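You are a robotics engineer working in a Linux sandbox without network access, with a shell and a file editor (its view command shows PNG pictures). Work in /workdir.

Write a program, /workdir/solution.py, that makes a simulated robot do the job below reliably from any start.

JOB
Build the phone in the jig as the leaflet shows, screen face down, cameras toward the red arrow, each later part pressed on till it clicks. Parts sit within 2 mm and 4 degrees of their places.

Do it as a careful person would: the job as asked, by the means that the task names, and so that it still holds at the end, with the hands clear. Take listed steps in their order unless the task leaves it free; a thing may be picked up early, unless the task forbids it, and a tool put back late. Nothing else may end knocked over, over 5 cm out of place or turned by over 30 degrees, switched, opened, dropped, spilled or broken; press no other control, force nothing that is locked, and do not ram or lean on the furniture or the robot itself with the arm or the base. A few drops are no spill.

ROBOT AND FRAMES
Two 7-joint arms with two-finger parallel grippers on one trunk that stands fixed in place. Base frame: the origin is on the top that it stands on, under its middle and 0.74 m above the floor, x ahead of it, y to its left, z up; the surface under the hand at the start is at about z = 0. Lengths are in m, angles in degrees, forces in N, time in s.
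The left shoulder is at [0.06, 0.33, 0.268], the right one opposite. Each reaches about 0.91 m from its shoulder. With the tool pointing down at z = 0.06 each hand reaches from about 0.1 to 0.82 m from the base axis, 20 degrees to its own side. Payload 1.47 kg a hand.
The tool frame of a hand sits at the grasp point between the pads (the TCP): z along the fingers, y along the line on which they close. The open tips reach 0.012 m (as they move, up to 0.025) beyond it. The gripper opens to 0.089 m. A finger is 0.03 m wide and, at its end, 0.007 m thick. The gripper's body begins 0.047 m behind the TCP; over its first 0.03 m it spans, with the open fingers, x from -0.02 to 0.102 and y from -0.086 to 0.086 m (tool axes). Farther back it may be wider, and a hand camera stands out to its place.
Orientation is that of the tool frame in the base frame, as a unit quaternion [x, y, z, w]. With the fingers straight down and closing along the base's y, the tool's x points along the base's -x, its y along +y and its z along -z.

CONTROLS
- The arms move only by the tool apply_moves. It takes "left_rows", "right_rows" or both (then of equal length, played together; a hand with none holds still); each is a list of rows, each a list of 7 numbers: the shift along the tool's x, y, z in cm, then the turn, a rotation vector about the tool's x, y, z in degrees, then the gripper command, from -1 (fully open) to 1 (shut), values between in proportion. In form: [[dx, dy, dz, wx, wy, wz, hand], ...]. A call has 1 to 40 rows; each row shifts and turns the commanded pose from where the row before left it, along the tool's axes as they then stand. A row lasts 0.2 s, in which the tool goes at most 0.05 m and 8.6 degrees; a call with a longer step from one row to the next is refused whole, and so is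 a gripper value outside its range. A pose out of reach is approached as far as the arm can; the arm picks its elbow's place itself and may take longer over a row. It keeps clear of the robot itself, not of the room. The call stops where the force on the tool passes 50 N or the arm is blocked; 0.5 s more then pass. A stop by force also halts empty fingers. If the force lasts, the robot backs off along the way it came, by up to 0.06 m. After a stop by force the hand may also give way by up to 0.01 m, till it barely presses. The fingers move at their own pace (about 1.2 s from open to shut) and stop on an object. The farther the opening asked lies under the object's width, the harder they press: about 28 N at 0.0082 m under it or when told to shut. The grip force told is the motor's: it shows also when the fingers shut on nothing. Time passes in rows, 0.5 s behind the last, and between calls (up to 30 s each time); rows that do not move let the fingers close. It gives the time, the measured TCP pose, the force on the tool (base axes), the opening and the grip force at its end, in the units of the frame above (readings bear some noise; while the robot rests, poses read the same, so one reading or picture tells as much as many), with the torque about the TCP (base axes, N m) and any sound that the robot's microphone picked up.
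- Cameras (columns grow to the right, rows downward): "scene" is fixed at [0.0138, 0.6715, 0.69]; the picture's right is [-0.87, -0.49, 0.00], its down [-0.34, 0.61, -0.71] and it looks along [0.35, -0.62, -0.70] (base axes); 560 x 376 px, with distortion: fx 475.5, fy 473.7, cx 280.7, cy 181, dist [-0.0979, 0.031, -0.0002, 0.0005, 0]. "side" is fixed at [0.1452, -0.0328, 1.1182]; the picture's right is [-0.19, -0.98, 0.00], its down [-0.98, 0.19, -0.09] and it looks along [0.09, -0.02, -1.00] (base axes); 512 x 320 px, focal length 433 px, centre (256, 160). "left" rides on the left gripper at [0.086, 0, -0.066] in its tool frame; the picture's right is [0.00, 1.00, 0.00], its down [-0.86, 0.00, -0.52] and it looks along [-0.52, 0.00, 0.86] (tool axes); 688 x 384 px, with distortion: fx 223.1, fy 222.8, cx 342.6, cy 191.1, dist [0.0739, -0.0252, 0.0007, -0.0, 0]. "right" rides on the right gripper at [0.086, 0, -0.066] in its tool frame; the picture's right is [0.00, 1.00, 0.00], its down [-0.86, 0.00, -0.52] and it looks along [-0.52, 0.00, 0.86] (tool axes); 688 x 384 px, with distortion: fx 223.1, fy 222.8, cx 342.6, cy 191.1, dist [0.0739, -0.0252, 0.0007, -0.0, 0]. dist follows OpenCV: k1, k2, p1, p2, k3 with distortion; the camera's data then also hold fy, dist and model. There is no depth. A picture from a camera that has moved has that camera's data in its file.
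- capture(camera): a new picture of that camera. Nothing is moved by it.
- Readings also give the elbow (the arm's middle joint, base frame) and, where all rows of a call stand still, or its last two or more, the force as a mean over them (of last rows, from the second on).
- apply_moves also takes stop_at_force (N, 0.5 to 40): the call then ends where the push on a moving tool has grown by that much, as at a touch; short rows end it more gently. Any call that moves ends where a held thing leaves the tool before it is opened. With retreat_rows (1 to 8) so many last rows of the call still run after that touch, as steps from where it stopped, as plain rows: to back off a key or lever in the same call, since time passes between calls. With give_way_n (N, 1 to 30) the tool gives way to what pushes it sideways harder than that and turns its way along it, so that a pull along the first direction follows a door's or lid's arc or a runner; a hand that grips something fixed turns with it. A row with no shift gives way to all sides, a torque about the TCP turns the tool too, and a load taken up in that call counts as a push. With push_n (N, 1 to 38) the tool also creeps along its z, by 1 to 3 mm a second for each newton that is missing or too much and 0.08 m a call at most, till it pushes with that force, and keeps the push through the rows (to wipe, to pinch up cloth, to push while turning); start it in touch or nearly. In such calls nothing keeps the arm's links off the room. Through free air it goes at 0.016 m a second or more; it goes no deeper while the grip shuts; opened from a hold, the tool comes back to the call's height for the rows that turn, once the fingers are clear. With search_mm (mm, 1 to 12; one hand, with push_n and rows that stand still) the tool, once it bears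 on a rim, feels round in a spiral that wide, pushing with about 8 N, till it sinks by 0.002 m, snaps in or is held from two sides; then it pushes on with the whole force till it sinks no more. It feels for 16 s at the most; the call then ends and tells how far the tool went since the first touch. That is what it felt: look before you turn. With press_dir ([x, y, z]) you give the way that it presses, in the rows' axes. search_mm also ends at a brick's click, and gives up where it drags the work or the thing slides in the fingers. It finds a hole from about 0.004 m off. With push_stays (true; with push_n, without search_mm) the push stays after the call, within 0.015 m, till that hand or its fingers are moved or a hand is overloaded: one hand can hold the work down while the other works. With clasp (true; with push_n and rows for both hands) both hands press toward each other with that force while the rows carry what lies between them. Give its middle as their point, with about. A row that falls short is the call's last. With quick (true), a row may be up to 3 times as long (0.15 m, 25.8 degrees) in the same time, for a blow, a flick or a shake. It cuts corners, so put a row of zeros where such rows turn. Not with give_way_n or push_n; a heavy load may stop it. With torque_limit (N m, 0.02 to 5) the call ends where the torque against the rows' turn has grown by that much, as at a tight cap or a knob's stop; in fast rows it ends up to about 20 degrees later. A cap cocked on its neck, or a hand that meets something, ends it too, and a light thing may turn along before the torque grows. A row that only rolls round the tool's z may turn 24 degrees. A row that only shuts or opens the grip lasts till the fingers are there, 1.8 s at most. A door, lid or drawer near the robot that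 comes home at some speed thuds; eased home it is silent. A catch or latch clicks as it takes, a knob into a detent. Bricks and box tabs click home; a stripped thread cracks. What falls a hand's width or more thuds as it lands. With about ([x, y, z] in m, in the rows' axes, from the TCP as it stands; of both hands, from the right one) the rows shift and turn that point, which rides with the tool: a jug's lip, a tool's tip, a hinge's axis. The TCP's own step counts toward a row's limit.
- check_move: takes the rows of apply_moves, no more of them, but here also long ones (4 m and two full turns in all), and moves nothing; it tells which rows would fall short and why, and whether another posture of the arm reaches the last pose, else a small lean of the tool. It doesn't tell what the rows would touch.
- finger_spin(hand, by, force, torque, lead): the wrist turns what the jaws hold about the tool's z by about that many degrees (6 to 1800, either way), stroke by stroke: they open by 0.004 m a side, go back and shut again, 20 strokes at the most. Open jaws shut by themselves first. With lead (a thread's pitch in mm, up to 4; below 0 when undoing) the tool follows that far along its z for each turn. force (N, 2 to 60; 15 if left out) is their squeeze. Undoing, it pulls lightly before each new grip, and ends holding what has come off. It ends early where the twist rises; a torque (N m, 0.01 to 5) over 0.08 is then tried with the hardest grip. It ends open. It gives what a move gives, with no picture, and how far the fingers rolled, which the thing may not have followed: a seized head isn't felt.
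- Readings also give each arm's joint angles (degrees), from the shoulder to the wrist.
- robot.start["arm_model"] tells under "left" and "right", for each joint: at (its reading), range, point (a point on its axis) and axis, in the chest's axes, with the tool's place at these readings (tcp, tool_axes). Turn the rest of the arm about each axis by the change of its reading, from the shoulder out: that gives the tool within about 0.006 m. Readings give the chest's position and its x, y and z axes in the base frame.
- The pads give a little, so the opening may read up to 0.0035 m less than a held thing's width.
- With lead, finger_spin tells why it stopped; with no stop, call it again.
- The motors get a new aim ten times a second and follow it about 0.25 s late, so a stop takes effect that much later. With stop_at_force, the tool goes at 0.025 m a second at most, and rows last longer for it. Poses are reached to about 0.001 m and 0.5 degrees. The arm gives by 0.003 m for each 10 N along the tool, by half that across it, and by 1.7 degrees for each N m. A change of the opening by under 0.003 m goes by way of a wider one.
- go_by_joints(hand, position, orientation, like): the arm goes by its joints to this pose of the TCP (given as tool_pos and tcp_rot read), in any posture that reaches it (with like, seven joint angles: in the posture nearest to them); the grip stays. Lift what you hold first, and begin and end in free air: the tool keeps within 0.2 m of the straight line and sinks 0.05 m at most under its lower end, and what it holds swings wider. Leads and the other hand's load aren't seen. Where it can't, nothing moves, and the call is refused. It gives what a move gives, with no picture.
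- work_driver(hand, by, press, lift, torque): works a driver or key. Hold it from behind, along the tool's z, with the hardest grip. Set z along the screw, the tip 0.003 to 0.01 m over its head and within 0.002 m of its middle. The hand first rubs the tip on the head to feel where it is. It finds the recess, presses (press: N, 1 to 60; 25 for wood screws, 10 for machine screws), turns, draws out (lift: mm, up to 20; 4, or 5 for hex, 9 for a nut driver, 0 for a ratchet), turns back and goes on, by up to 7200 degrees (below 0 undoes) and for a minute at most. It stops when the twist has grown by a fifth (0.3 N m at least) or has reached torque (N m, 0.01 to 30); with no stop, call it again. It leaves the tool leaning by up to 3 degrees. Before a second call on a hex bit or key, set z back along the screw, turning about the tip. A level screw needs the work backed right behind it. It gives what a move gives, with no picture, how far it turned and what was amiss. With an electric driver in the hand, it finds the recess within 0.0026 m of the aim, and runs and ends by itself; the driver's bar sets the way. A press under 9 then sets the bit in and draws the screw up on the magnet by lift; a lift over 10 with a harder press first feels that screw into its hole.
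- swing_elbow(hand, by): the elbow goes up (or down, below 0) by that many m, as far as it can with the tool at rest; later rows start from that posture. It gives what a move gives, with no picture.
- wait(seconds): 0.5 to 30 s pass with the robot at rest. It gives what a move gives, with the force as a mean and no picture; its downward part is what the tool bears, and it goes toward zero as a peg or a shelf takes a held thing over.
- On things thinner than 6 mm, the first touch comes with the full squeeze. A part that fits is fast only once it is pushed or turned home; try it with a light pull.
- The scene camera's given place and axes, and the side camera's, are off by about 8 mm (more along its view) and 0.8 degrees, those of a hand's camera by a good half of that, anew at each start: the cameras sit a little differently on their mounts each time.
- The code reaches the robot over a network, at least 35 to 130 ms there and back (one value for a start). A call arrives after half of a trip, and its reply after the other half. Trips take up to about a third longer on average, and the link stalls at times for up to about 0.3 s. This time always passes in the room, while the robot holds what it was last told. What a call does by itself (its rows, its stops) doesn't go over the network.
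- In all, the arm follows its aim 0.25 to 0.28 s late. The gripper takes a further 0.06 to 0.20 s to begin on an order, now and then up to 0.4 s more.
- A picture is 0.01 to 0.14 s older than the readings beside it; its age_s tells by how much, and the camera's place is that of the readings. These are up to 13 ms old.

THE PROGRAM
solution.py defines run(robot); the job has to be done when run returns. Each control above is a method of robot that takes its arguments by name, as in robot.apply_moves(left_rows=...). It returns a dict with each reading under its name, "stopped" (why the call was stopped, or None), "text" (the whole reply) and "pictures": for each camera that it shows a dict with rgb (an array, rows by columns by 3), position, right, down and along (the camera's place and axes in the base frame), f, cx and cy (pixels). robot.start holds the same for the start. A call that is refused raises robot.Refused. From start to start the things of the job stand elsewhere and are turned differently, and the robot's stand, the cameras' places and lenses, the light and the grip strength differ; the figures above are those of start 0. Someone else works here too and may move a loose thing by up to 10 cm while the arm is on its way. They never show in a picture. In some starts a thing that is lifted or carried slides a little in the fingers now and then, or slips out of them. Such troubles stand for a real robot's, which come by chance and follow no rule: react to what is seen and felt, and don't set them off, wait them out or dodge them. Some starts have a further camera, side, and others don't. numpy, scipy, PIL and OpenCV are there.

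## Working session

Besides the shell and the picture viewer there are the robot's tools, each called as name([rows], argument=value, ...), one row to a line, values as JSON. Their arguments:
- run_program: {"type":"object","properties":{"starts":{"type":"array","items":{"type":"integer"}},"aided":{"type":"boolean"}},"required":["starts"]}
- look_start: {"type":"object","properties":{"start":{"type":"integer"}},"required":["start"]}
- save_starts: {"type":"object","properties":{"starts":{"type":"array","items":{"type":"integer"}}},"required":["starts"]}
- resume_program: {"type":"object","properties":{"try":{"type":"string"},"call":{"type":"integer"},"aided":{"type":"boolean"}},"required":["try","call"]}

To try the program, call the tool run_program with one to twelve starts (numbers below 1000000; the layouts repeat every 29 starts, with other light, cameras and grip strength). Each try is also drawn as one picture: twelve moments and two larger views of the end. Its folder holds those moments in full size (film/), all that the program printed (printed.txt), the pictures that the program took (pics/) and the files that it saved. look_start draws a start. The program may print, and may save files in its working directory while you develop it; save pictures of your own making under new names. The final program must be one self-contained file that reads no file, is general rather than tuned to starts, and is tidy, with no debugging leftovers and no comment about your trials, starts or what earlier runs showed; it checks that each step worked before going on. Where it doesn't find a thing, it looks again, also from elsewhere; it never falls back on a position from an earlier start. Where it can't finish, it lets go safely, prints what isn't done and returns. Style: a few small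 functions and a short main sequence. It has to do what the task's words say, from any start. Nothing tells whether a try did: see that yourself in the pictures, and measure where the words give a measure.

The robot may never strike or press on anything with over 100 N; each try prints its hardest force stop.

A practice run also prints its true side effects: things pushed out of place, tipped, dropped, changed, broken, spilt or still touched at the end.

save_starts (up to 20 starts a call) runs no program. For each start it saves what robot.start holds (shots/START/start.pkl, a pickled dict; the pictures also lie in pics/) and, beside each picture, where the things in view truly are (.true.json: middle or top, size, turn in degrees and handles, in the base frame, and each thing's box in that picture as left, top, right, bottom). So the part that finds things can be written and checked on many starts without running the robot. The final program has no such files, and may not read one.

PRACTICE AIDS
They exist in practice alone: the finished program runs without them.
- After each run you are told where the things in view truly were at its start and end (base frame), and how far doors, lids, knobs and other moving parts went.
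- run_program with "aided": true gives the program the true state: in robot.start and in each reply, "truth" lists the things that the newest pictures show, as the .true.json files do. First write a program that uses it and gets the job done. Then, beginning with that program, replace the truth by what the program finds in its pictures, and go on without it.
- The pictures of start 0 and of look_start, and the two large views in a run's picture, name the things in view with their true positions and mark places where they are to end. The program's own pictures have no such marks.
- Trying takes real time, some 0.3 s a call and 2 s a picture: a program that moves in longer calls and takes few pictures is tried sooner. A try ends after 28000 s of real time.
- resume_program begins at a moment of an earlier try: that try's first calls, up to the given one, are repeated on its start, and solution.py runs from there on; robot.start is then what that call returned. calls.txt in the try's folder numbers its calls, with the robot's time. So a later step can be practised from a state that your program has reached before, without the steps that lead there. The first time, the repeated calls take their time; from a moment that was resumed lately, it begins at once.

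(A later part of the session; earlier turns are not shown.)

run_program(starts=[212,213,214,215,216,217,218,219,220,221])

```text
start 212: the program ran to its end; ended at 1171 s after 847 calls; force stops 0; side effects: none; picture: runs/045_start212/film.png
truly, at the start (base frame, m): touch screen middle [0.144, -0.055, 0.014], turned -66.0 degrees; phone chassis middle [0.226, -0.019, 0.015], turned -66.0 degrees; headphone socket middle [0.23, 0.522, 0.016], turned -88.0 degrees; earpiece middle [0.424, 0.246, 0.002], turned -178.0 degrees; selfie camera middle [0.479, 0.195, 0.002], turned -112.0 degrees; port board middle [0.291, 0.409, 0.015], turned -88.0 degrees; loudspeaker middle [0.496, 0.287, 0.002], turned -43.0 degrees; vibration motor middle [0.411, 0.279, 0.002], turned 150.0 degrees; mainboard middle [0.191, -0.162, 0.015], turned -66.0 degrees; wide camera middle [0.167, 0.298, 0.002], turned 23.0 degrees; zoom camera middle [0.422, 0.161, 0.002], turned 82.0 degrees; chip shield middle [0.346, 0.411, 0.015], turned -88.0 degrees; card reader middle [0.398, 0.53, 0.015], turned -88.0 degrees; pouch battery middle [0.273, -0.126, 0.016], turned -66.0 degrees; board cover middle [0.231, 0.149, 0.004], turned -22.0 degrees; speaker cover middle [0.315, 0.575, 0.006], turned -174.0 degrees
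truly, at the end (base frame, m): touch screen middle [0.313, 0.23, 0.015], turned -90.0 degrees; phone chassis middle [0.313, 0.23, 0.018], turned -90.0 degrees; mainboard middle [0.313, 0.259, 0.02], turned -90.0 degrees; wide camera middle [0.328, 0.267, 0.023], turned 90.0 degrees; pouch battery middle [0.313, 0.217, 0.021], turned -90.0 degrees; board cover middle [0.313, 0.266, 0.022], turned -90.0 degrees; speaker cover middle [0.312, 0.182, 0.021], turned 90.0 degrees; back shell middle [0.313, 0.23, 0.022], turned -90.0 degrees; camera bezel middle [0.328, 0.259, 0.029], turned 90.0 degrees; small parts board middle [0.325, 0.468, 0.007], turned -88.0 degrees

start 213: the program ran to its end; ended at 1213 s after 822 calls; force stops 0; side effects: none; picture: runs/045_start213/film.png
truly, at the start (base frame, m): touch screen middle [0.244, -0.151, 0.014], turned -89.0 degrees; phone chassis middle [0.334, -0.15, 0.015], turned -89.0 degrees; headphone socket middle [0.28, 0.305, 0.016], turned -86.0 degrees; earpiece middle [0.21, 0.067, 0.002], turned 160.0 degrees; selfie camera middle [0.211, 0.134, 0.002], turned 101.0 degrees; port board middle [0.345, 0.194, 0.015], turned -86.0 degrees; loudspeaker middle [0.402, 0.289, 0.008], turned -14.0 degrees; vibration motor middle [0.392, -0.021, 0.002], turned -125.0 degrees; mainboard middle [0.245, -0.268, 0.015], turned -89.0 degrees; wide camera middle [0.173, 0.196, 0.002], turned -115.0 degrees; zoom camera middle [0.489, 0.188, 0.008], turned 81.0 degrees; chip shield middle [0.401, 0.198, 0.015], turned -86.0 degrees; card reader middle [0.448, 0.318, 0.015], turned -86.0 degrees; pouch battery middle [0.335, -0.267, 0.016], turned -89.0 degrees; board cover middle [0.517, -0.259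, 0.004], turned 169.0 degrees; speaker cover middle [0.278, 0.399, 0.005], turned -30.0 degrees
truly, at the end (base frame, m): touch screen middle [0.313, 0.03, 0.015], turned -90.0 degrees; phone chassis middle [0.313, 0.03, 0.018], turned -90.0 degrees; port board middle [0.313, -0.018, 0.02], turned -90.0 degrees; loudspeaker middle [0.33, -0.018, 0.02], turned -90.0 degrees; mainboard middle [0.313, 0.06, 0.02], turned -89.0 degrees; chip shield middle [0.311, 0.06, 0.022], turned 91.0 degrees; card reader middle [0.296, 0.06, 0.022], turned 91.0 degrees; pouch battery middle [0.313, 0.019, 0.022], turned -90.0 degrees; board cover middle [0.313, 0.066, 0.022], turned -90.0 degrees; speaker cover middle [0.313, -0.017, 0.021], turned -90.0 degrees; back shell middle [0.313, 0.03, 0.022], turned -90.0 degrees; camera bezel middle [0.328, 0.06, 0.029], turned 90.0 degrees

start 214: the program ran to its end; ended at 1161 s after 787 calls; force stops 0; side effects: none; picture: runs/045_start214/film.png
truly, at the start (base frame, m): touch screen middle [0.278, -0.164, 0.014], turned -90.0 degrees; phone chassis middle [0.368, -0.164, 0.015], turned -90.0 degrees; headphone socket middle [0.279, 0.266, 0.016], turned -92.0 degrees; earpiece middle [0.204, 0.228, 0.002], turned -50.0 degrees; selfie camera middle [0.168, 0.142, 0.002], turned 108.0 degrees; port board middle [0.331, 0.148, 0.015], turned -92.0 degrees; loudspeaker middle [0.492, 0.06, 0.002], turned -139.0 degrees; mainboard middle [0.278, -0.281, 0.015], turned -90.0 degrees; wide camera middle [0.449, 0.237, 0.008], turned -34.0 degrees; zoom camera middle [0.207, 0.099, 0.002], turned -28.0 degrees; chip shield middle [0.386, 0.146, 0.015], turned -92.0 degrees; card reader middle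 [0.447, 0.259, 0.015], turned -92.0 degrees; pouch battery middle [0.368, -0.281, 0.016], turned -90.0 degrees; board cover middle [0.205, -0.368, 0.004], turned 81.0 degrees; speaker cover middle [0.422, -0.034, 0.003], turned 7.0 degrees; back shell middle [0.489, -0.162, 0.012], turned 82.0 degrees
truly, at the end (base frame, m): touch screen middle [0.313, 0.03, 0.015], turned -90.0 degrees; phone chassis middle [0.313, 0.03, 0.018], turned -90.0 degrees; port board middle [0.313, -0.018, 0.02], turned -90.0 degrees; loudspeaker middle [0.33, -0.018, 0.02], turned -89.0 degrees; mainboard middle [0.313, 0.06, 0.02], turned -90.0 degrees; chip shield middle [0.311, 0.06, 0.022], turned -90.0 degrees; card reader middle [0.296, 0.06, 0.022], turned 90.0 degrees; pouch battery middle [0.313, 0.018, 0.021], turned -90.0 degrees; board cover middle [0.313, 0.066, 0.022], turned -90.0 degrees; speaker cover middle [0.313, -0.018, 0.021], turned -90.0 degrees; back shell middle [0.313, 0.03, 0.022], turned -90.0 degrees; camera bezel middle [0.328, 0.06, 0.029], turned 90.0 degrees; battery cover middle [0.313, 0.73, 0.029], turned -90.0 degrees; scrap tray middle [0.418, 0.945, 0.012], turned -90.0 degrees

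start 215: the program ran to its end; ended at 1617 s after 1154 calls; force stops 0; side effects: none; picture: runs/045_start215/film.png
truly, at the start (base frame, m): touch screen middle [0.283, -0.065, 0.014], turned -92.0 degrees; phone chassis middle [0.373, -0.068, 0.015], turned -92.0 degrees; headphone socket middle [0.301, 0.364, 0.016], turned -88.0 degrees; earpiece middle [0.128, 0.243, 0.002], turned 71.0 degrees; selfie camera middle [0.311, 0.033, 0.002], turned -151.0 degrees; port board middle [0.362, 0.251, 0.015], turned -88.0 degrees; loudspeaker middle [0.234, 0.38, 0.002], turned -139.0 degrees; vibration motor middle [0.198, 0.219, 0.002], turned -134.0 degrees; mainboard middle [0.279, -0.182, 0.015], turned -92.0 degrees; wide camera middle [0.397, 0.167, 0.002], turned 120.0 degrees; zoom camera middle [0.54, 0.445, 0.002], turned 48.0 degrees; chip shield middle [0.418, 0.253, 0.015], turned -88.0 degrees; card reader middle [0.468, 0.371, 0.015], turned -88.0 degrees; pouch battery middle [0.369, -0.185, 0.016], turned -92.0 degrees; board cover middle [0.078, -0.201, 0.004], turned -153.0 degrees; speaker cover middle [0.347, 0.457, 0.003], turned -26.0 degrees
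truly, at the end (base frame, m): touch screen middle [0.313, 0.13, 0.015], turned -90.0 degrees; phone chassis middle [0.313, 0.13, 0.018], turned -90.0 degrees; port board middle [0.313, 0.082, 0.02], turned -89.0 degrees; loudspeaker middle [0.33, 0.082, 0.02], turned 90.0 degrees; mainboard middle [0.313, 0.16, 0.02], turned -90.0 degrees; wide camera middle [0.328, 0.167, 0.023], turned 90.0 degrees; chip shield middle [0.311, 0.16, 0.022], turned 90.0 degrees; card reader middle [0.296, 0.16, 0.022], turned 91.0 degrees; pouch battery middle [0.313, 0.118, 0.021], turned -90.0 degrees; board cover middle [0.313, 0.166, 0.022], turned -90.0 degrees; speaker cover middle [0.313, 0.083, 0.021], turned 90.0 degrees; back shell middle [0.313, 0.13, 0.022], turned -90.0 degrees; camera bezel middle [0.328, 0.16, 0.029], turned -90.0 degrees

start 216: the program ran to its end; ended at 1278 s after 858 calls; force stops 0; side effects: none; picture: runs/045_start216/film.png
truly, at the start (base frame, m): touch screen middle [0.269, -0.166, 0.014], turned -83.0 degrees; phone chassis middle [0.358, -0.155, 0.015], turned -83.0 degrees; headphone socket middle [0.286, 0.309, 0.016], turned -89.0 degrees; earpiece middle [0.216, -0.02, 0.002], turned 91.0 degrees; port board middle [0.344, 0.195, 0.015], turned -89.0 degrees; loudspeaker middle [0.379, -0.022, 0.002], turned -110.0 degrees; mainboard middle [0.283, -0.282, 0.015], turned -83.0 degrees; wide camera middle [0.125, 0.233, 0.002], turned 162.0 degrees; zoom camera middle [0.316, 0.141, 0.002], turned -94.0 degrees; chip shield middle [0.4, 0.196, 0.015], turned -89.0 degrees; card reader middle [0.453, 0.313, 0.015], turned -89.0 degrees; pouch battery middle [0.373, -0.271, 0.016], turned -83.0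 degrees; board cover middle [0.607, -0.269, 0.004], turned -177.0 degrees; speaker cover middle [0.25, 0.068, 0.006], turned -46.0 degrees; back shell middle [0.437, 0.098, 0.006], turned -21.0 degrees; camera bezel middle [0.455, 0.255, 0.015], turned -89.0 degrees
truly, at the end (base frame, m): touch screen middle [0.313, 0.03, 0.015], turned -90.0 degrees; phone chassis middle [0.313, 0.03, 0.018], turned -90.0 degrees; port board middle [0.313, -0.018, 0.02], turned -90.0 degrees; loudspeaker middle [0.33, -0.018, 0.02], turned 89.0 degrees; mainboard middle [0.313, 0.06, 0.02], turned -90.0 degrees; chip shield middle [0.311, 0.06, 0.022], turned -90.0 degrees; card reader middle [0.296, 0.06, 0.022], turned 91.0 degrees; pouch battery middle [0.313, 0.018, 0.021], turned -90.0 degrees; speaker cover middle [0.313, -0.017, 0.021], turned -90.0 degrees; back shell middle [0.313, 0.03, 0.022], turned -90.0 degrees; camera bezel middle [0.328, 0.06, 0.029], turned -89.0 degrees; battery cover middle [0.313, 0.73, 0.029], turned -90.0 degrees

start 217: the program ran to its end; ended at 843 s after 551 calls; force stops 0; side effects: none; picture: runs/045_start217/film.png
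truly, at the start (base frame, m): touch screen middle [0.244, -0.161, 0.014], turned -64.0 degrees; phone chassis middle [0.325, -0.122, 0.015], turned -64.0 degrees; headphone socket middle [0.265, 0.407, 0.016], turned -90.0 degrees; earpiece middle [0.056, 0.41, 0.002], turned -156.0 degrees; port board middle [0.32, 0.291, 0.015], turned -90.0 degrees; loudspeaker middle [0.498, 0.363, 0.007], turned 88.0 degrees; mainboard middle [0.296, -0.266, 0.015], turned -64.0 degrees; wide camera middle [0.302, 0.466, 0.002], turned 114.0 degrees; zoom camera middle [0.45, 0.238, 0.002], turned -64.0 degrees; chip shield middle [0.376, 0.291, 0.015], turned -90.0 degrees; card reader middle [0.433, 0.406, 0.015], turned -90.0 degrees; pouch battery middle [0.377, -0.227, 0.016], turned -64.0 degrees; board cover middle [0.468, -0.221, 0.007], turned 40.0 degrees; speaker cover middle [0.372, 0.42, 0.01], turned -100.0 degrees; back shell middle [0.447, 0.16, 0.006], turned 169.0 degrees; camera bezel middle [0.432, 0.348, 0.015], turned -90.0 degrees
truly, at the end (base frame, m): touch screen middle [0.313, 0.13, 0.015], turned -90.0 degrees; phone chassis middle [0.313, 0.13, 0.018], turned -90.0 degrees; headphone socket middle [0.265, 0.407, 0.016], turned -90.0 degrees; earpiece middle [0.056, 0.41, 0.002], turned -156.0 degrees; port board middle [0.32, 0.291, 0.015], turned -90.0 degrees; loudspeaker middle [0.498, 0.363, 0.007], turned 88.0 degrees; vibration motor middle [0.202, 0.198, 0.002], turned 4.0 degrees; mainboard middle [0.296, -0.266, 0.015], turned -64.0 degrees; wide camera middle [0.302, 0.466, 0.002], turned 114.0 degrees; zoom camera middle [0.45, 0.238, 0.002], turned -64.0 degrees; chip shield middle [0.376, 0.291, 0.015], turned -90.0 degrees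; card reader middle [0.433, 0.406, 0.015], turned -90.0 degrees; pouch battery middle [0.377, -0.227, 0.016], turned -64.0 degrees; board cover middle [0.468, -0.221, 0.007], turned 40.0 degrees; speaker cover middle [0.372, 0.42, 0.01], turned -100.0 degrees; back shell middle [0.447, 0.16, 0.006], turned 169.0 degrees
Stopped: the phone chassis could not be handled. Not built in: phone chassis, selfie camera, earpiece, headphone socket, port board, vibration motor, loudspeaker, mainboard, zoom camera, wide camera, card reader, chip shield, pouch battery, speaker cover, board cover, back shell, camera bezel

start 218: the program ran to its end; ended at 1394 s after 995 calls; force stops 0; side effects: none; picture: runs/045_start218/film.png
truly, at the start (base frame, m): touch screen middle [0.209, -0.187, 0.014], turned -90.0 degrees; phone chassis middle [0.299, -0.186, 0.015], turned -90.0 degrees; headphone socket middle [0.273, 0.315, 0.016], turned -90.0 degrees; earpiece middle [0.459, 0.317, 0.008], turned -109.0 degrees; selfie camera middle [0.382, 0.139, 0.002], turned -114.0 degrees; port board middle [0.329, 0.199, 0.015], turned -90.0 degrees; vibration motor middle [0.312, -0.051, 0.008], turned -35.0 degrees; mainboard middle [0.21, -0.304, 0.015], turned -90.0 degrees; zoom camera middle [0.171, 0.088, 0.002], turned -141.0 degrees; chip shield middle [0.385, 0.199, 0.015], turned -90.0 degrees; card reader middle [0.441, 0.315, 0.015], turned -90.0 degrees; pouch battery middle [0.3, -0.303, 0.016], turned -90.0 degrees; board cover middle [0.195, -0.059, 0.004], turned -120.0 degrees; speaker cover middle [0.59, 0.291, 0.003], turned 10.0 degrees; back shell middle [0.455, 0.031, 0.006], turned 89.0 degrees; camera bezel middle [0.441,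 0.257, 0.015], turned -90.0 degrees
truly, at the end (base frame, m): touch screen middle [0.313, 0.03, 0.015], turned -90.0 degrees; phone chassis middle [0.313, 0.03, 0.018], turned -90.0 degrees; port board middle [0.313, -0.019, 0.02], turned -91.0 degrees; loudspeaker middle [0.33, -0.018, 0.02], turned 90.0 degrees; vibration motor middle [0.296, -0.018, 0.02], turned -141.0 degrees; mainboard middle [0.314, 0.059, 0.02], turned -90.0 degrees; wide camera middle [0.329, 0.067, 0.023], turned 180.0 degrees; zoom camera middle [0.329, 0.051, 0.023], turned 90.0 degrees; chip shield middle [0.312, 0.059, 0.022], turned 90.0 degrees; card reader middle [0.297, 0.059, 0.022], turned 90.0 degrees; pouch battery middle [0.3, -0.303, 0.016], turned -90.0 degrees; board cover middle [0.195, -0.059, 0.004], turned -120.0 degrees; speaker cover middle [0.59, 0.291, 0.003], turned 10.0 degrees; back shell middle [0.455, 0.031, 0.006], turned 89.0 degrees; camera bezel middle [0.441, 0.257, 0.015], turned -90.0 degrees; battery cover middle [0.313, 0.73, 0.029], turned -90.0 degrees
Stopped: a latch came open as the chip shield went in. Not built in: pouch battery, speaker cover, board cover, back shell, camera bezel

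start 219: the program ran to its end; ended at 1347 s after 962 calls; force stops 0; side effects: none; picture: runs/045_start219/film.png
truly, at the start (base frame, m): touch screen middle [0.303, -0.197, 0.014], turned -95.0 degrees; phone chassis middle [0.392, -0.205, 0.015], turned -95.0 degrees; headphone socket middle [0.27, 0.306, 0.016], turned -92.0 degrees; earpiece middle [0.157, 0.234, 0.002], turned 110.0 degrees; port board middle [0.322, 0.188, 0.015], turned -92.0 degrees; loudspeaker middle [0.363, 0.279, 0.008], turned -154.0 degrees; vibration motor middle [0.414, 0.046, 0.002], turned 68.0 degrees; mainboard middle [0.292, -0.314, 0.015], turned -95.0 degrees; wide camera middle [0.28, 0.052, 0.016], turned -84.0 degrees; zoom camera middle [0.205, 0.295, 0.002], turned -18.0 degrees; chip shield middle [0.378, 0.187, 0.015], turned -92.0 degrees; card reader middle [0.438, 0.301, 0.015], turned -92.0 degrees; pouch battery middle [0.382, -0.322, 0.016], turned -95.0 degrees; board cover middle [0.489, -0.061, 0.004], turned -22.0 degrees; speaker cover middle [0.476, 0.095, 0.003], turned -16.0 degrees; back shell middle [0.501, -0.353, 0.009], turned 51.0 degrees
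truly, at the end (base frame, m): touch screen middle [0.313, 0.03, 0.015], turned -90.0 degrees; phone chassis middle [0.313, 0.03, 0.018], turned -90.0 degrees; port board middle [0.313, -0.019, 0.02], turned -90.0 degrees; mainboard middle [0.313, 0.059, 0.02], turned -90.0 degrees; wide camera middle [0.328, 0.067, 0.023], turned -90.0 degrees; chip shield middle [0.311, 0.059, 0.022], turned 91.0 degrees; pouch battery middle [0.313, 0.017, 0.021], turned -90.0 degrees; board cover middle [0.313, 0.066, 0.022], turned -90.0 degrees; speaker cover middle [0.313, -0.018, 0.021], turned 90.0 degrees; back shell middle [0.313, 0.03, 0.022], turned -90.0 degrees; camera bezel middle [0.328, 0.059, 0.029], turned 90.0 degrees; battery cover middle [0.313, 0.73, 0.029], turned -90.0 degrees; cracked display middle [0.283, 0.92, 0.014], turned -90.0 degrees; scrap tray middle [0.418, 0.945, 0.012], turned -90.0 degrees

start 220: the program ran to its end; ended at 1556 s after 1089 calls; force stops 0; side effects: none; picture: runs/045_start220/film.png
truly, at the start (base frame, m): touch screen middle [0.247, -0.079, 0.014], turned -89.0 degrees; phone chassis middle [0.337, -0.078, 0.015], turned -89.0 degrees; headphone socket middle [0.185, 0.414, 0.016], turned -88.0 degrees; earpiece middle [0.377, 0.325, 0.008], turned 43.0 degrees; selfie camera middle [0.398, 0.08, 0.002], turned 150.0 degrees; port board middle [0.245, 0.3, 0.015], turned -88.0 degrees; loudspeaker middle [0.191, 0.456, 0.002], turned 167.0 degrees; vibration motor middle [0.294, 0.212, 0.008], turned -102.0 degrees; mainboard middle [0.25, -0.196, 0.015], turned -89.0 degrees; wide camera middle [0.254, 0.417, 0.008], turned 20.0 degrees; zoom camera middle [0.251, 0.386, 0.008],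 turned -98.0 degrees; chip shield middle [0.301, 0.303, 0.015], turned -88.0 degrees; card reader middle [0.352, 0.421, 0.015], turned -88.0 degrees; pouch battery middle [0.34, -0.194, 0.016], turned -89.0 degrees; board cover middle [0.14, -0.106, 0.004], turned 69.0 degrees; speaker cover middle [0.131, 0.125, 0.003], turned 104.0 degrees
truly, at the end (base frame, m): touch screen middle [0.263, 0.13, 0.015], turned -90.0 degrees; phone chassis middle [0.263, 0.13, 0.018], turned -90.0 degrees; mainboard middle [0.263, 0.159, 0.02], turned -90.0 degrees; wide camera middle [0.278, 0.167, 0.023], turned -90.0 degrees; chip shield middle [0.261, 0.159, 0.022], turned 90.0 degrees; pouch battery middle [0.263, 0.117, 0.021], turned -90.0 degrees; board cover middle [0.263, 0.166, 0.022], turned -90.0 degrees; speaker cover middle [0.263, 0.082, 0.021], turned 90.0 degrees; back shell middle [0.263, 0.13, 0.022], turned -90.0 degrees; camera bezel middle [0.278, 0.159, 0.029], turned 89.0 degrees; battery cover middle [0.263, 0.83, 0.029], turned -90.0 degrees; leaflet middle [0.588, 0.83, 0.133], turned -90.0 degrees; cracked display middle [0.233, 1.02, 0.014], turned -90.0 degrees

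start 221: the program ran to its end; ended at 2028 s after 1448 calls; force stops 0; side effects: none; picture: runs/045_start221/film.png
truly, at the start (base frame, m): touch screen middle [0.251, -0.128, 0.014], turned -93.0 degrees; phone chassis middle [0.341, -0.133, 0.015], turned -93.0 degrees; headphone socket middle [0.306, 0.309, 0.016], turned -98.0 degrees; earpiece middle [0.524, 0.318, 0.004], turned -66.0 degrees; selfie camera middle [0.496, 0.371, 0.002], turned 138.0 degrees; port board middle [0.346, 0.186, 0.015], turned -98.0 degrees; loudspeaker middle [0.43, 0.328, 0.002], turned -175.0 degrees; vibration motor middle [0.191, 0.269, 0.002], turned -90.0 degrees; mainboard middle [0.245, -0.245, 0.015], turned -93.0 degrees; wide camera middle [0.422, 0.082, 0.002], turned 138.0 degrees; zoom camera middle [0.462, 0.27, 0.008], turned 133.0 degrees; chip shield middle [0.401, 0.179, 0.015], turned -98.0 degrees; card reader middle [0.473, 0.286, 0.015], turned -97.0 degrees; pouch battery middle [0.335, -0.25, 0.016], turned -93.0 degrees; board cover middle [0.184, -0.34, 0.004], turned 143.0 degrees; speaker cover middle [0.487, 0.063, 0.003], turned 139.0 degrees
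truly, at the end (base frame, m): touch screen middle [0.313, 0.03, 0.015], turned -90.0 degrees; phone chassis middle [0.313, 0.03, 0.018], turned -90.0 degrees; port board middle [0.313, -0.019, 0.02], turned -90.0 degrees; loudspeaker middle [0.33, -0.018, 0.02], turned -90.0 degrees; mainboard middle [0.313, 0.059, 0.02], turned -90.0 degrees; chip shield middle [0.311, 0.059, 0.022], turned 90.0 degrees; card reader middle [0.296, 0.059, 0.022], turned 90.0 degrees; pouch battery middle [0.313, 0.017, 0.021], turned -90.0 degrees; board cover middle [0.313, 0.066, 0.022], turned -90.0 degrees; speaker cover middle [0.313, -0.018, 0.021], turned 90.0 degrees; back shell middle [0.313, 0.03, 0.022], turned -90.0 degrees; camera bezel middle [0.328, 0.059, 0.029], turned 90.0 degrees; battery cover middle [0.313, 0.73, 0.029], turned -90.0 degrees; cracked display middle [0.283, 0.92, 0.014], turned -90.0 degrees; scrap tray middle [0.418, 0.945, 0.012], turned -90.0 degrees
```

```bash
cd /workdir; for r in 217 218; do ls runs/045_start$r; ls runs/045_start$r/pics | grep png | sort -n | tail -62 | tr '\n' ' '; echo; done; head -3 runs/045_start217/calls.txt; awk '{c=substr($4,1,2); if(c=="ca")printf "\n%s %s CAP ",$1,$2; else if(c=="ap")printf "m%.1f ",$2-t; else printf "%s ",c; t=$2}' runs/045_start217/calls.txt | sed -n '42,75p' | cut -c1-330; grep -c . runs/045_start218/calls.txt; awk '{c=substr($4,1,2); if(c=="ca")printf "\n%s %s CAP ",$1,$2; else if(c=="ap")printf "m%.1f ",$2-t; else printf "%s ",c; t=$2}' runs/045_start218/calls.txt | tail -22 | cut -c1-500
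```

```text
calls.txt
film
film.png
pics
printed.txt
solution.py
173_right.png 178_right.png 187_right.png 198_right.png 203_right.png 206_right.png 212_right.png 224_right.png 227_right.png 233_right.png 242_right.png 245_right.png 252_left.png 273_right.png 276_right.png 281_right.png 292_right.png 317_left.png 320_left.png 323_left.png 328_left.png 341_left.png 344_left.png 347_left.png 353_left.png 364_left.png 367_left.png 372_left.png 386_left.png 389_left.png 392_left.png 398_left.png 410_left.png 413_left.png 416_left.png 422_left.png 437_left.png 440_left.png 445_left.png 455_left.png 458_left.png 463_left.png 472_left.png 475_left.png 481_left.png 490_left.png 511_left.png 514_left.png 518_left.png 523_left.png 535_left.png 538_left.png 542_left.png 547_left.png 558_left.png 561_left.png 564_left.png 570_left.png 579_left.png 582_left.png 585_left.png 590_left.png 
calls.txt
film
film.png
pics
printed.txt
solution.py
304_left.png 309_left.png 318_left.png 329_left.png 334_right.png 338_right.png 343_right.png 353_right.png 371_left.png 374_left.png 377_left.png 381_left.png 384_left.png 389_left.png 401_left.png 411_left.png 414_left.png 417_left.png 422_left.png 433_left.png 454_left.png 457_left.png 472_right.png 483_right.png 496_left.png 499_left.png 506_left.png 517_left.png 532_right.png 535_right.png 540_right.png 553_right.png 575_left.png 578_left.png 599_right.png 617_left.png 622_left.png 628_left.png 641_left.png 658_right.png 661_right.png 669_left.png 678_left.png 688_left.png 691_left.png 695_left.png 698_left.png 701_left.png 706_left.png 717_left.png 731_left.png 734_left.png 741_left.png 751_left.png 765_left.png 770_left.png 775_left.png 786_left.png 797_left.png 800_left.png 805_left.png 814_left.png 
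1 0.4 s check_move
2 1.2 s apply_moves
3 7.1 s apply_moves
173 308.6 CAP ch m1.8 
176 311.0 CAP ch ch ch m1.4 
181 314.2 CAP m1.9 m1.1 m1.0 m0.9 m1.4 m1.0 ch m4.2 m1.4 ch m1.2 
193 328.4 CAP ch m1.6 
196 330.6 CAP ch ch ch m8.1 
201 340.5 CAP m1.6 m1.5 m1.3 m1.6 m0.9 ch m3.8 
209 351.4 CAP ch m1.5 
212 353.6 CAP ch m5.8 ch ch ch m6.9 
219 368.3 CAP m1.6 m1.0 m0.9 m1.6 m1.0 m0.9 m1.0 m0.9 m1.0 m1.8 m1.0 ch m2.9 m0.9 ch m5.7 ch m5.7 
238 396.6 CAP ch m1.5 
241 398.7 CAP ch ch ch m5.5 
246 405.9 CAP m1.6 m0.9 m1.6 m0.9 m1.4 m1.0 ch m8.7 m1.1 
256 423.2 CAP m1.3 m1.0 m1.5 m1.2 m1.2 m1.3 m1.0 m1.4 m0.9 ch m0.9 m1.0 m1.1 m1.9 m1.1 m1.2 m0.9 ch m8.6 m5.6 ch m4.8 
279 461.4 CAP ch m1.2 
282 463.2 CAP ch m3.6 
285 470.3 CAP ch ch ch m6.7 
290 481.7 CAP m1.6 m0.9 m1.6 m1.0 m1.3 m1.4 m0.9 m1.8 go ch m1.5 
302 495.0 CAP ch m1.3 
305 497.2 CAP ch m3.6 
308 504.6 CAP ch ch ch m4.4 
313 514.9 CAP m1.9 m1.1 m1.0 m0.9 m1.0 m1.5 m1.2 m1.0 ch m1.7 
324 526.4 CAP ch m1.2 
327 528.5 CAP ch ch ch m6.9 
332 539.0 CAP m1.6 m1.6 m1.0 m0.9 m1.0 m1.3 m1.2 m0.9 m2.2 go ch m1.3 
345 553.1 CAP ch m1.5 
348 555.3 CAP ch m3.6 
351 562.8 CAP ch ch ch m4.6 
356 572.2 CAP m2.0 m1.2 m0.9 m1.0 m1.3 m1.4 m1.1 m2.2 go ch m1.0 
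368 585.4 CAP ch m3.3 
371 589.6 CAP ch m4.1 
374 597.9 CAP ch ch ch m1.7 
379 604.3 CAP m1.8 m1.5 m1.0 m0.9 m1.0 m0.9 m1.0 m1.4 m1.3 m1.0 m1.1 go ch m1.3 
394 619.7 CAP ch m1.2 
397 621.6 CAP ch ch ch m1.7 
995
611 928.7 CAP ch m3.9 ch ch ch ch m8.8 
619 943.9 CAP m2.4 m1.1 m1.2 m1.0 m2.2 m1.0 ch m4.6 
628 957.7 CAP m1.3 m1.1 m1.4 m1.2 m1.0 m1.2 m1.1 ch m1.6 
638 967.8 CAP ch m1.4 
641 969.5 CAP ch m3.7 
644 973.5 CAP ch m1.6 
647 975.8 CAP ch m1.4 
650 977.6 CAP ch ch ch m1.6 
655 980.8 CAP m1.5 m1.3 m1.1 m1.0 m1.0 m1.9 m1.1 ch m8.6 m1.6 
666 1000.1 CAP m1.3 m1.0 m1.1 m1.0 m1.0 m1.2 m1.9 m1.2 m1.2 m1.4 m1.0 ch m4.4 
680 1018.1 CAP ch m1.8 
683 1020.5 CAP ch ch ch m8.7 m1.6 
689 1032.7 CAP m1.5 m1.0 m1.1 m1.2 m1.0 m2.0 m1.0 ch m8.5 
699 1050.2 CAP m1.3 m1.0 m1.1 m1.0 m1.0 m1.1 m2.0 m1.2 m1.1 m1.2 m1.0 ch m4.0 
713 1067.5 CAP m1.3 go ch m1.6 
718 1072.8 CAP ch ch ch m7.2 
723 1081.8 CAP m1.5 m1.0 m1.1 m1.0 m1.0 m2.0 m1.0 ch m7.9 
733 1098.5 CAP m1.3 m1.4 m1.5 m1.0 m1.4 m1.1 m1.6 go ch m2.9 
744 1112.2 CAP ch m4.2 
747 1116.8 CAP ch ch ch m1.6 
752 1120.7 CAP m1.4 m1.1 m1.0 m1.0 m1.5 m1.0 ch m7.5 
761 1135.4 CAP m1.3 m1.0 m1.0 m1.1 m1.0 m1.0 m1.0 m1.1 m1.0 m1.1 m1.2 m1.0 ch m1.1 m1.0 m1.3 m1.9 m1.3 m1.2 m1.1 ch m0.8 m1.1 m1.2 m1.9 m1.2 m1.2 m1.1 ch m0.8 m1.1 m1.2 m1.0 m1.8 m1.3 m1.2 m1.0 ch m0.8 m1.0 m1.3 m1.0 m1.9 m1.2 m1.3 m1.0 ch m0.8 m1.1 m1.2 m1.0 m1.1 m2.0 m1.2 m1.3 m1.0 ch m0.8 m1.1 m1.2 m1.0 m2.0 m1.3 m1.2 m1.1 ch m0.8 m1.0 m1.3 m1.0 m1.8 m1.2 m1.0 ch m0.8 m1.1 m1.2 m2.0 m1.2 m1.2 m1.0 ch m0.8 m1.0 m1.2 m1.1 m2.1 m1.2 m1.2 m1.1 ch m1.3 m1.0 m1.3 m1.0 m1.1 m1.4 m1.2 m1.3 m1.0 ch m0
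```

View /workdir/runs/045_start218/film.png

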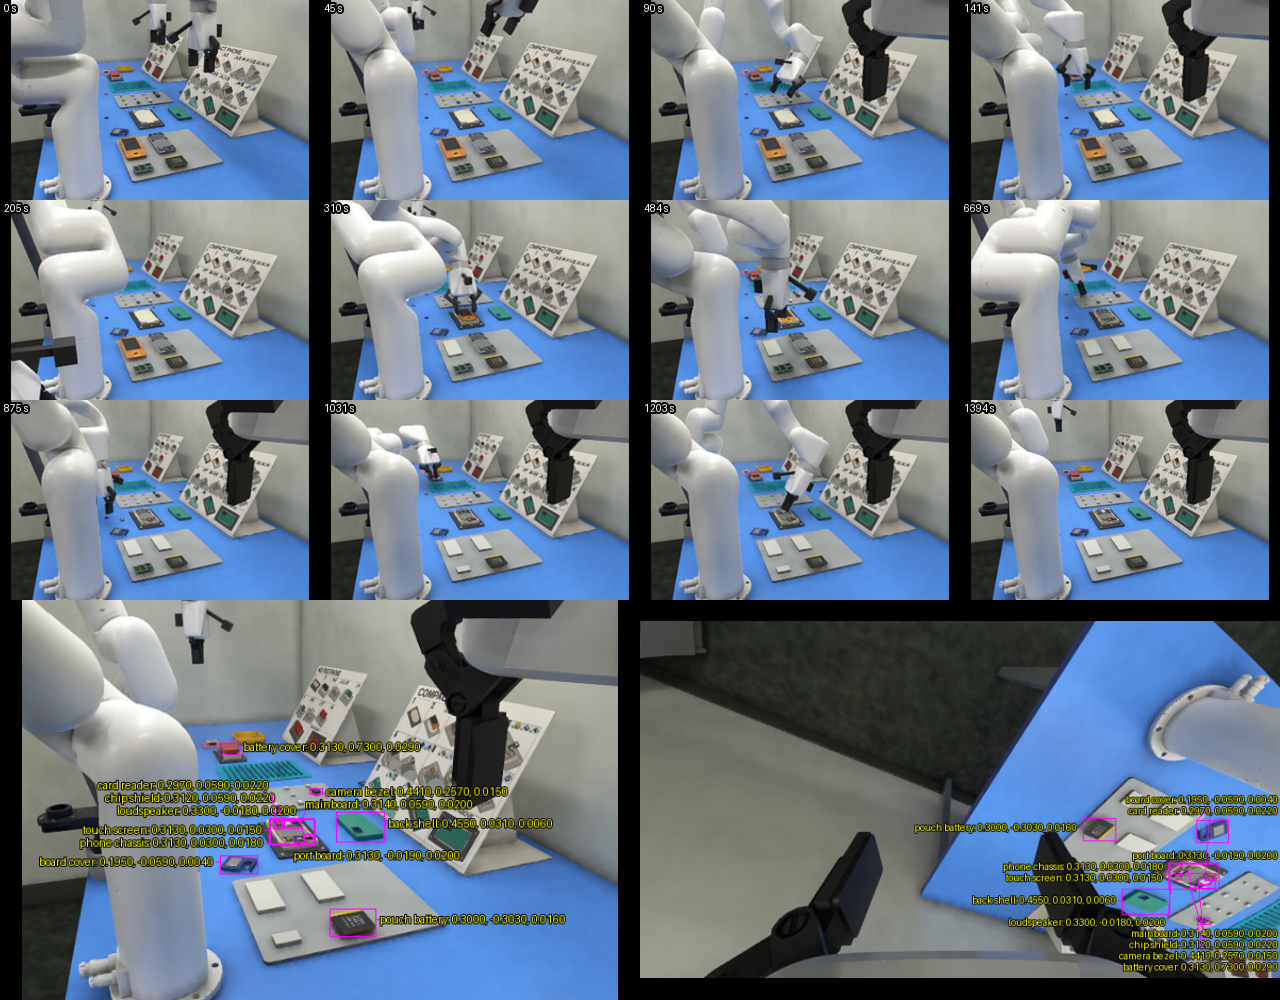

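```bash
cd /workdir; cat > t85.py <<'E'
import sys,glob,cv2,os,numpy as np
from off import grid
def pics(run,calls):
    caps=[int(l.split()[0]) for l in open(f'runs/{run}/calls.txt') if 'capture' in l]
    fs=sorted([f for f in glob.glob(f'runs/{run}/pics/*.png') if not os.path.basename(f).startswith('000')],key=lambda f:int(os.path.basename(f).split('_')[0]))
    m=dict(zip(caps[::-1],fs[::-1])); out=[]
    for c in calls:
        im=cv2.imread(m[c])[70:330,170:520].copy(); cv2.putText(im,'%s %d'%(run[-3:],c),(5,15),0,.5,(0,255,255)); out.append(im)
    return out
ims=[]
for a in sys.argv[1:]:
    run,c=a.split(':'); ims+=pics(run,[int(x) for x in c.split(',')])
while len(ims)%4: ims.append(ims[0]*0)
cv2.imwrite('a.png',np.vstack([np.hstack(ims[i:i+4]) for i in range(0,len(ims),4)]))
E
python t85.py 045_start217:173,181,193,209,238,246,256,279 045_start218:655,666,680,699,713,733,752,761
```

```text
(no output)
```

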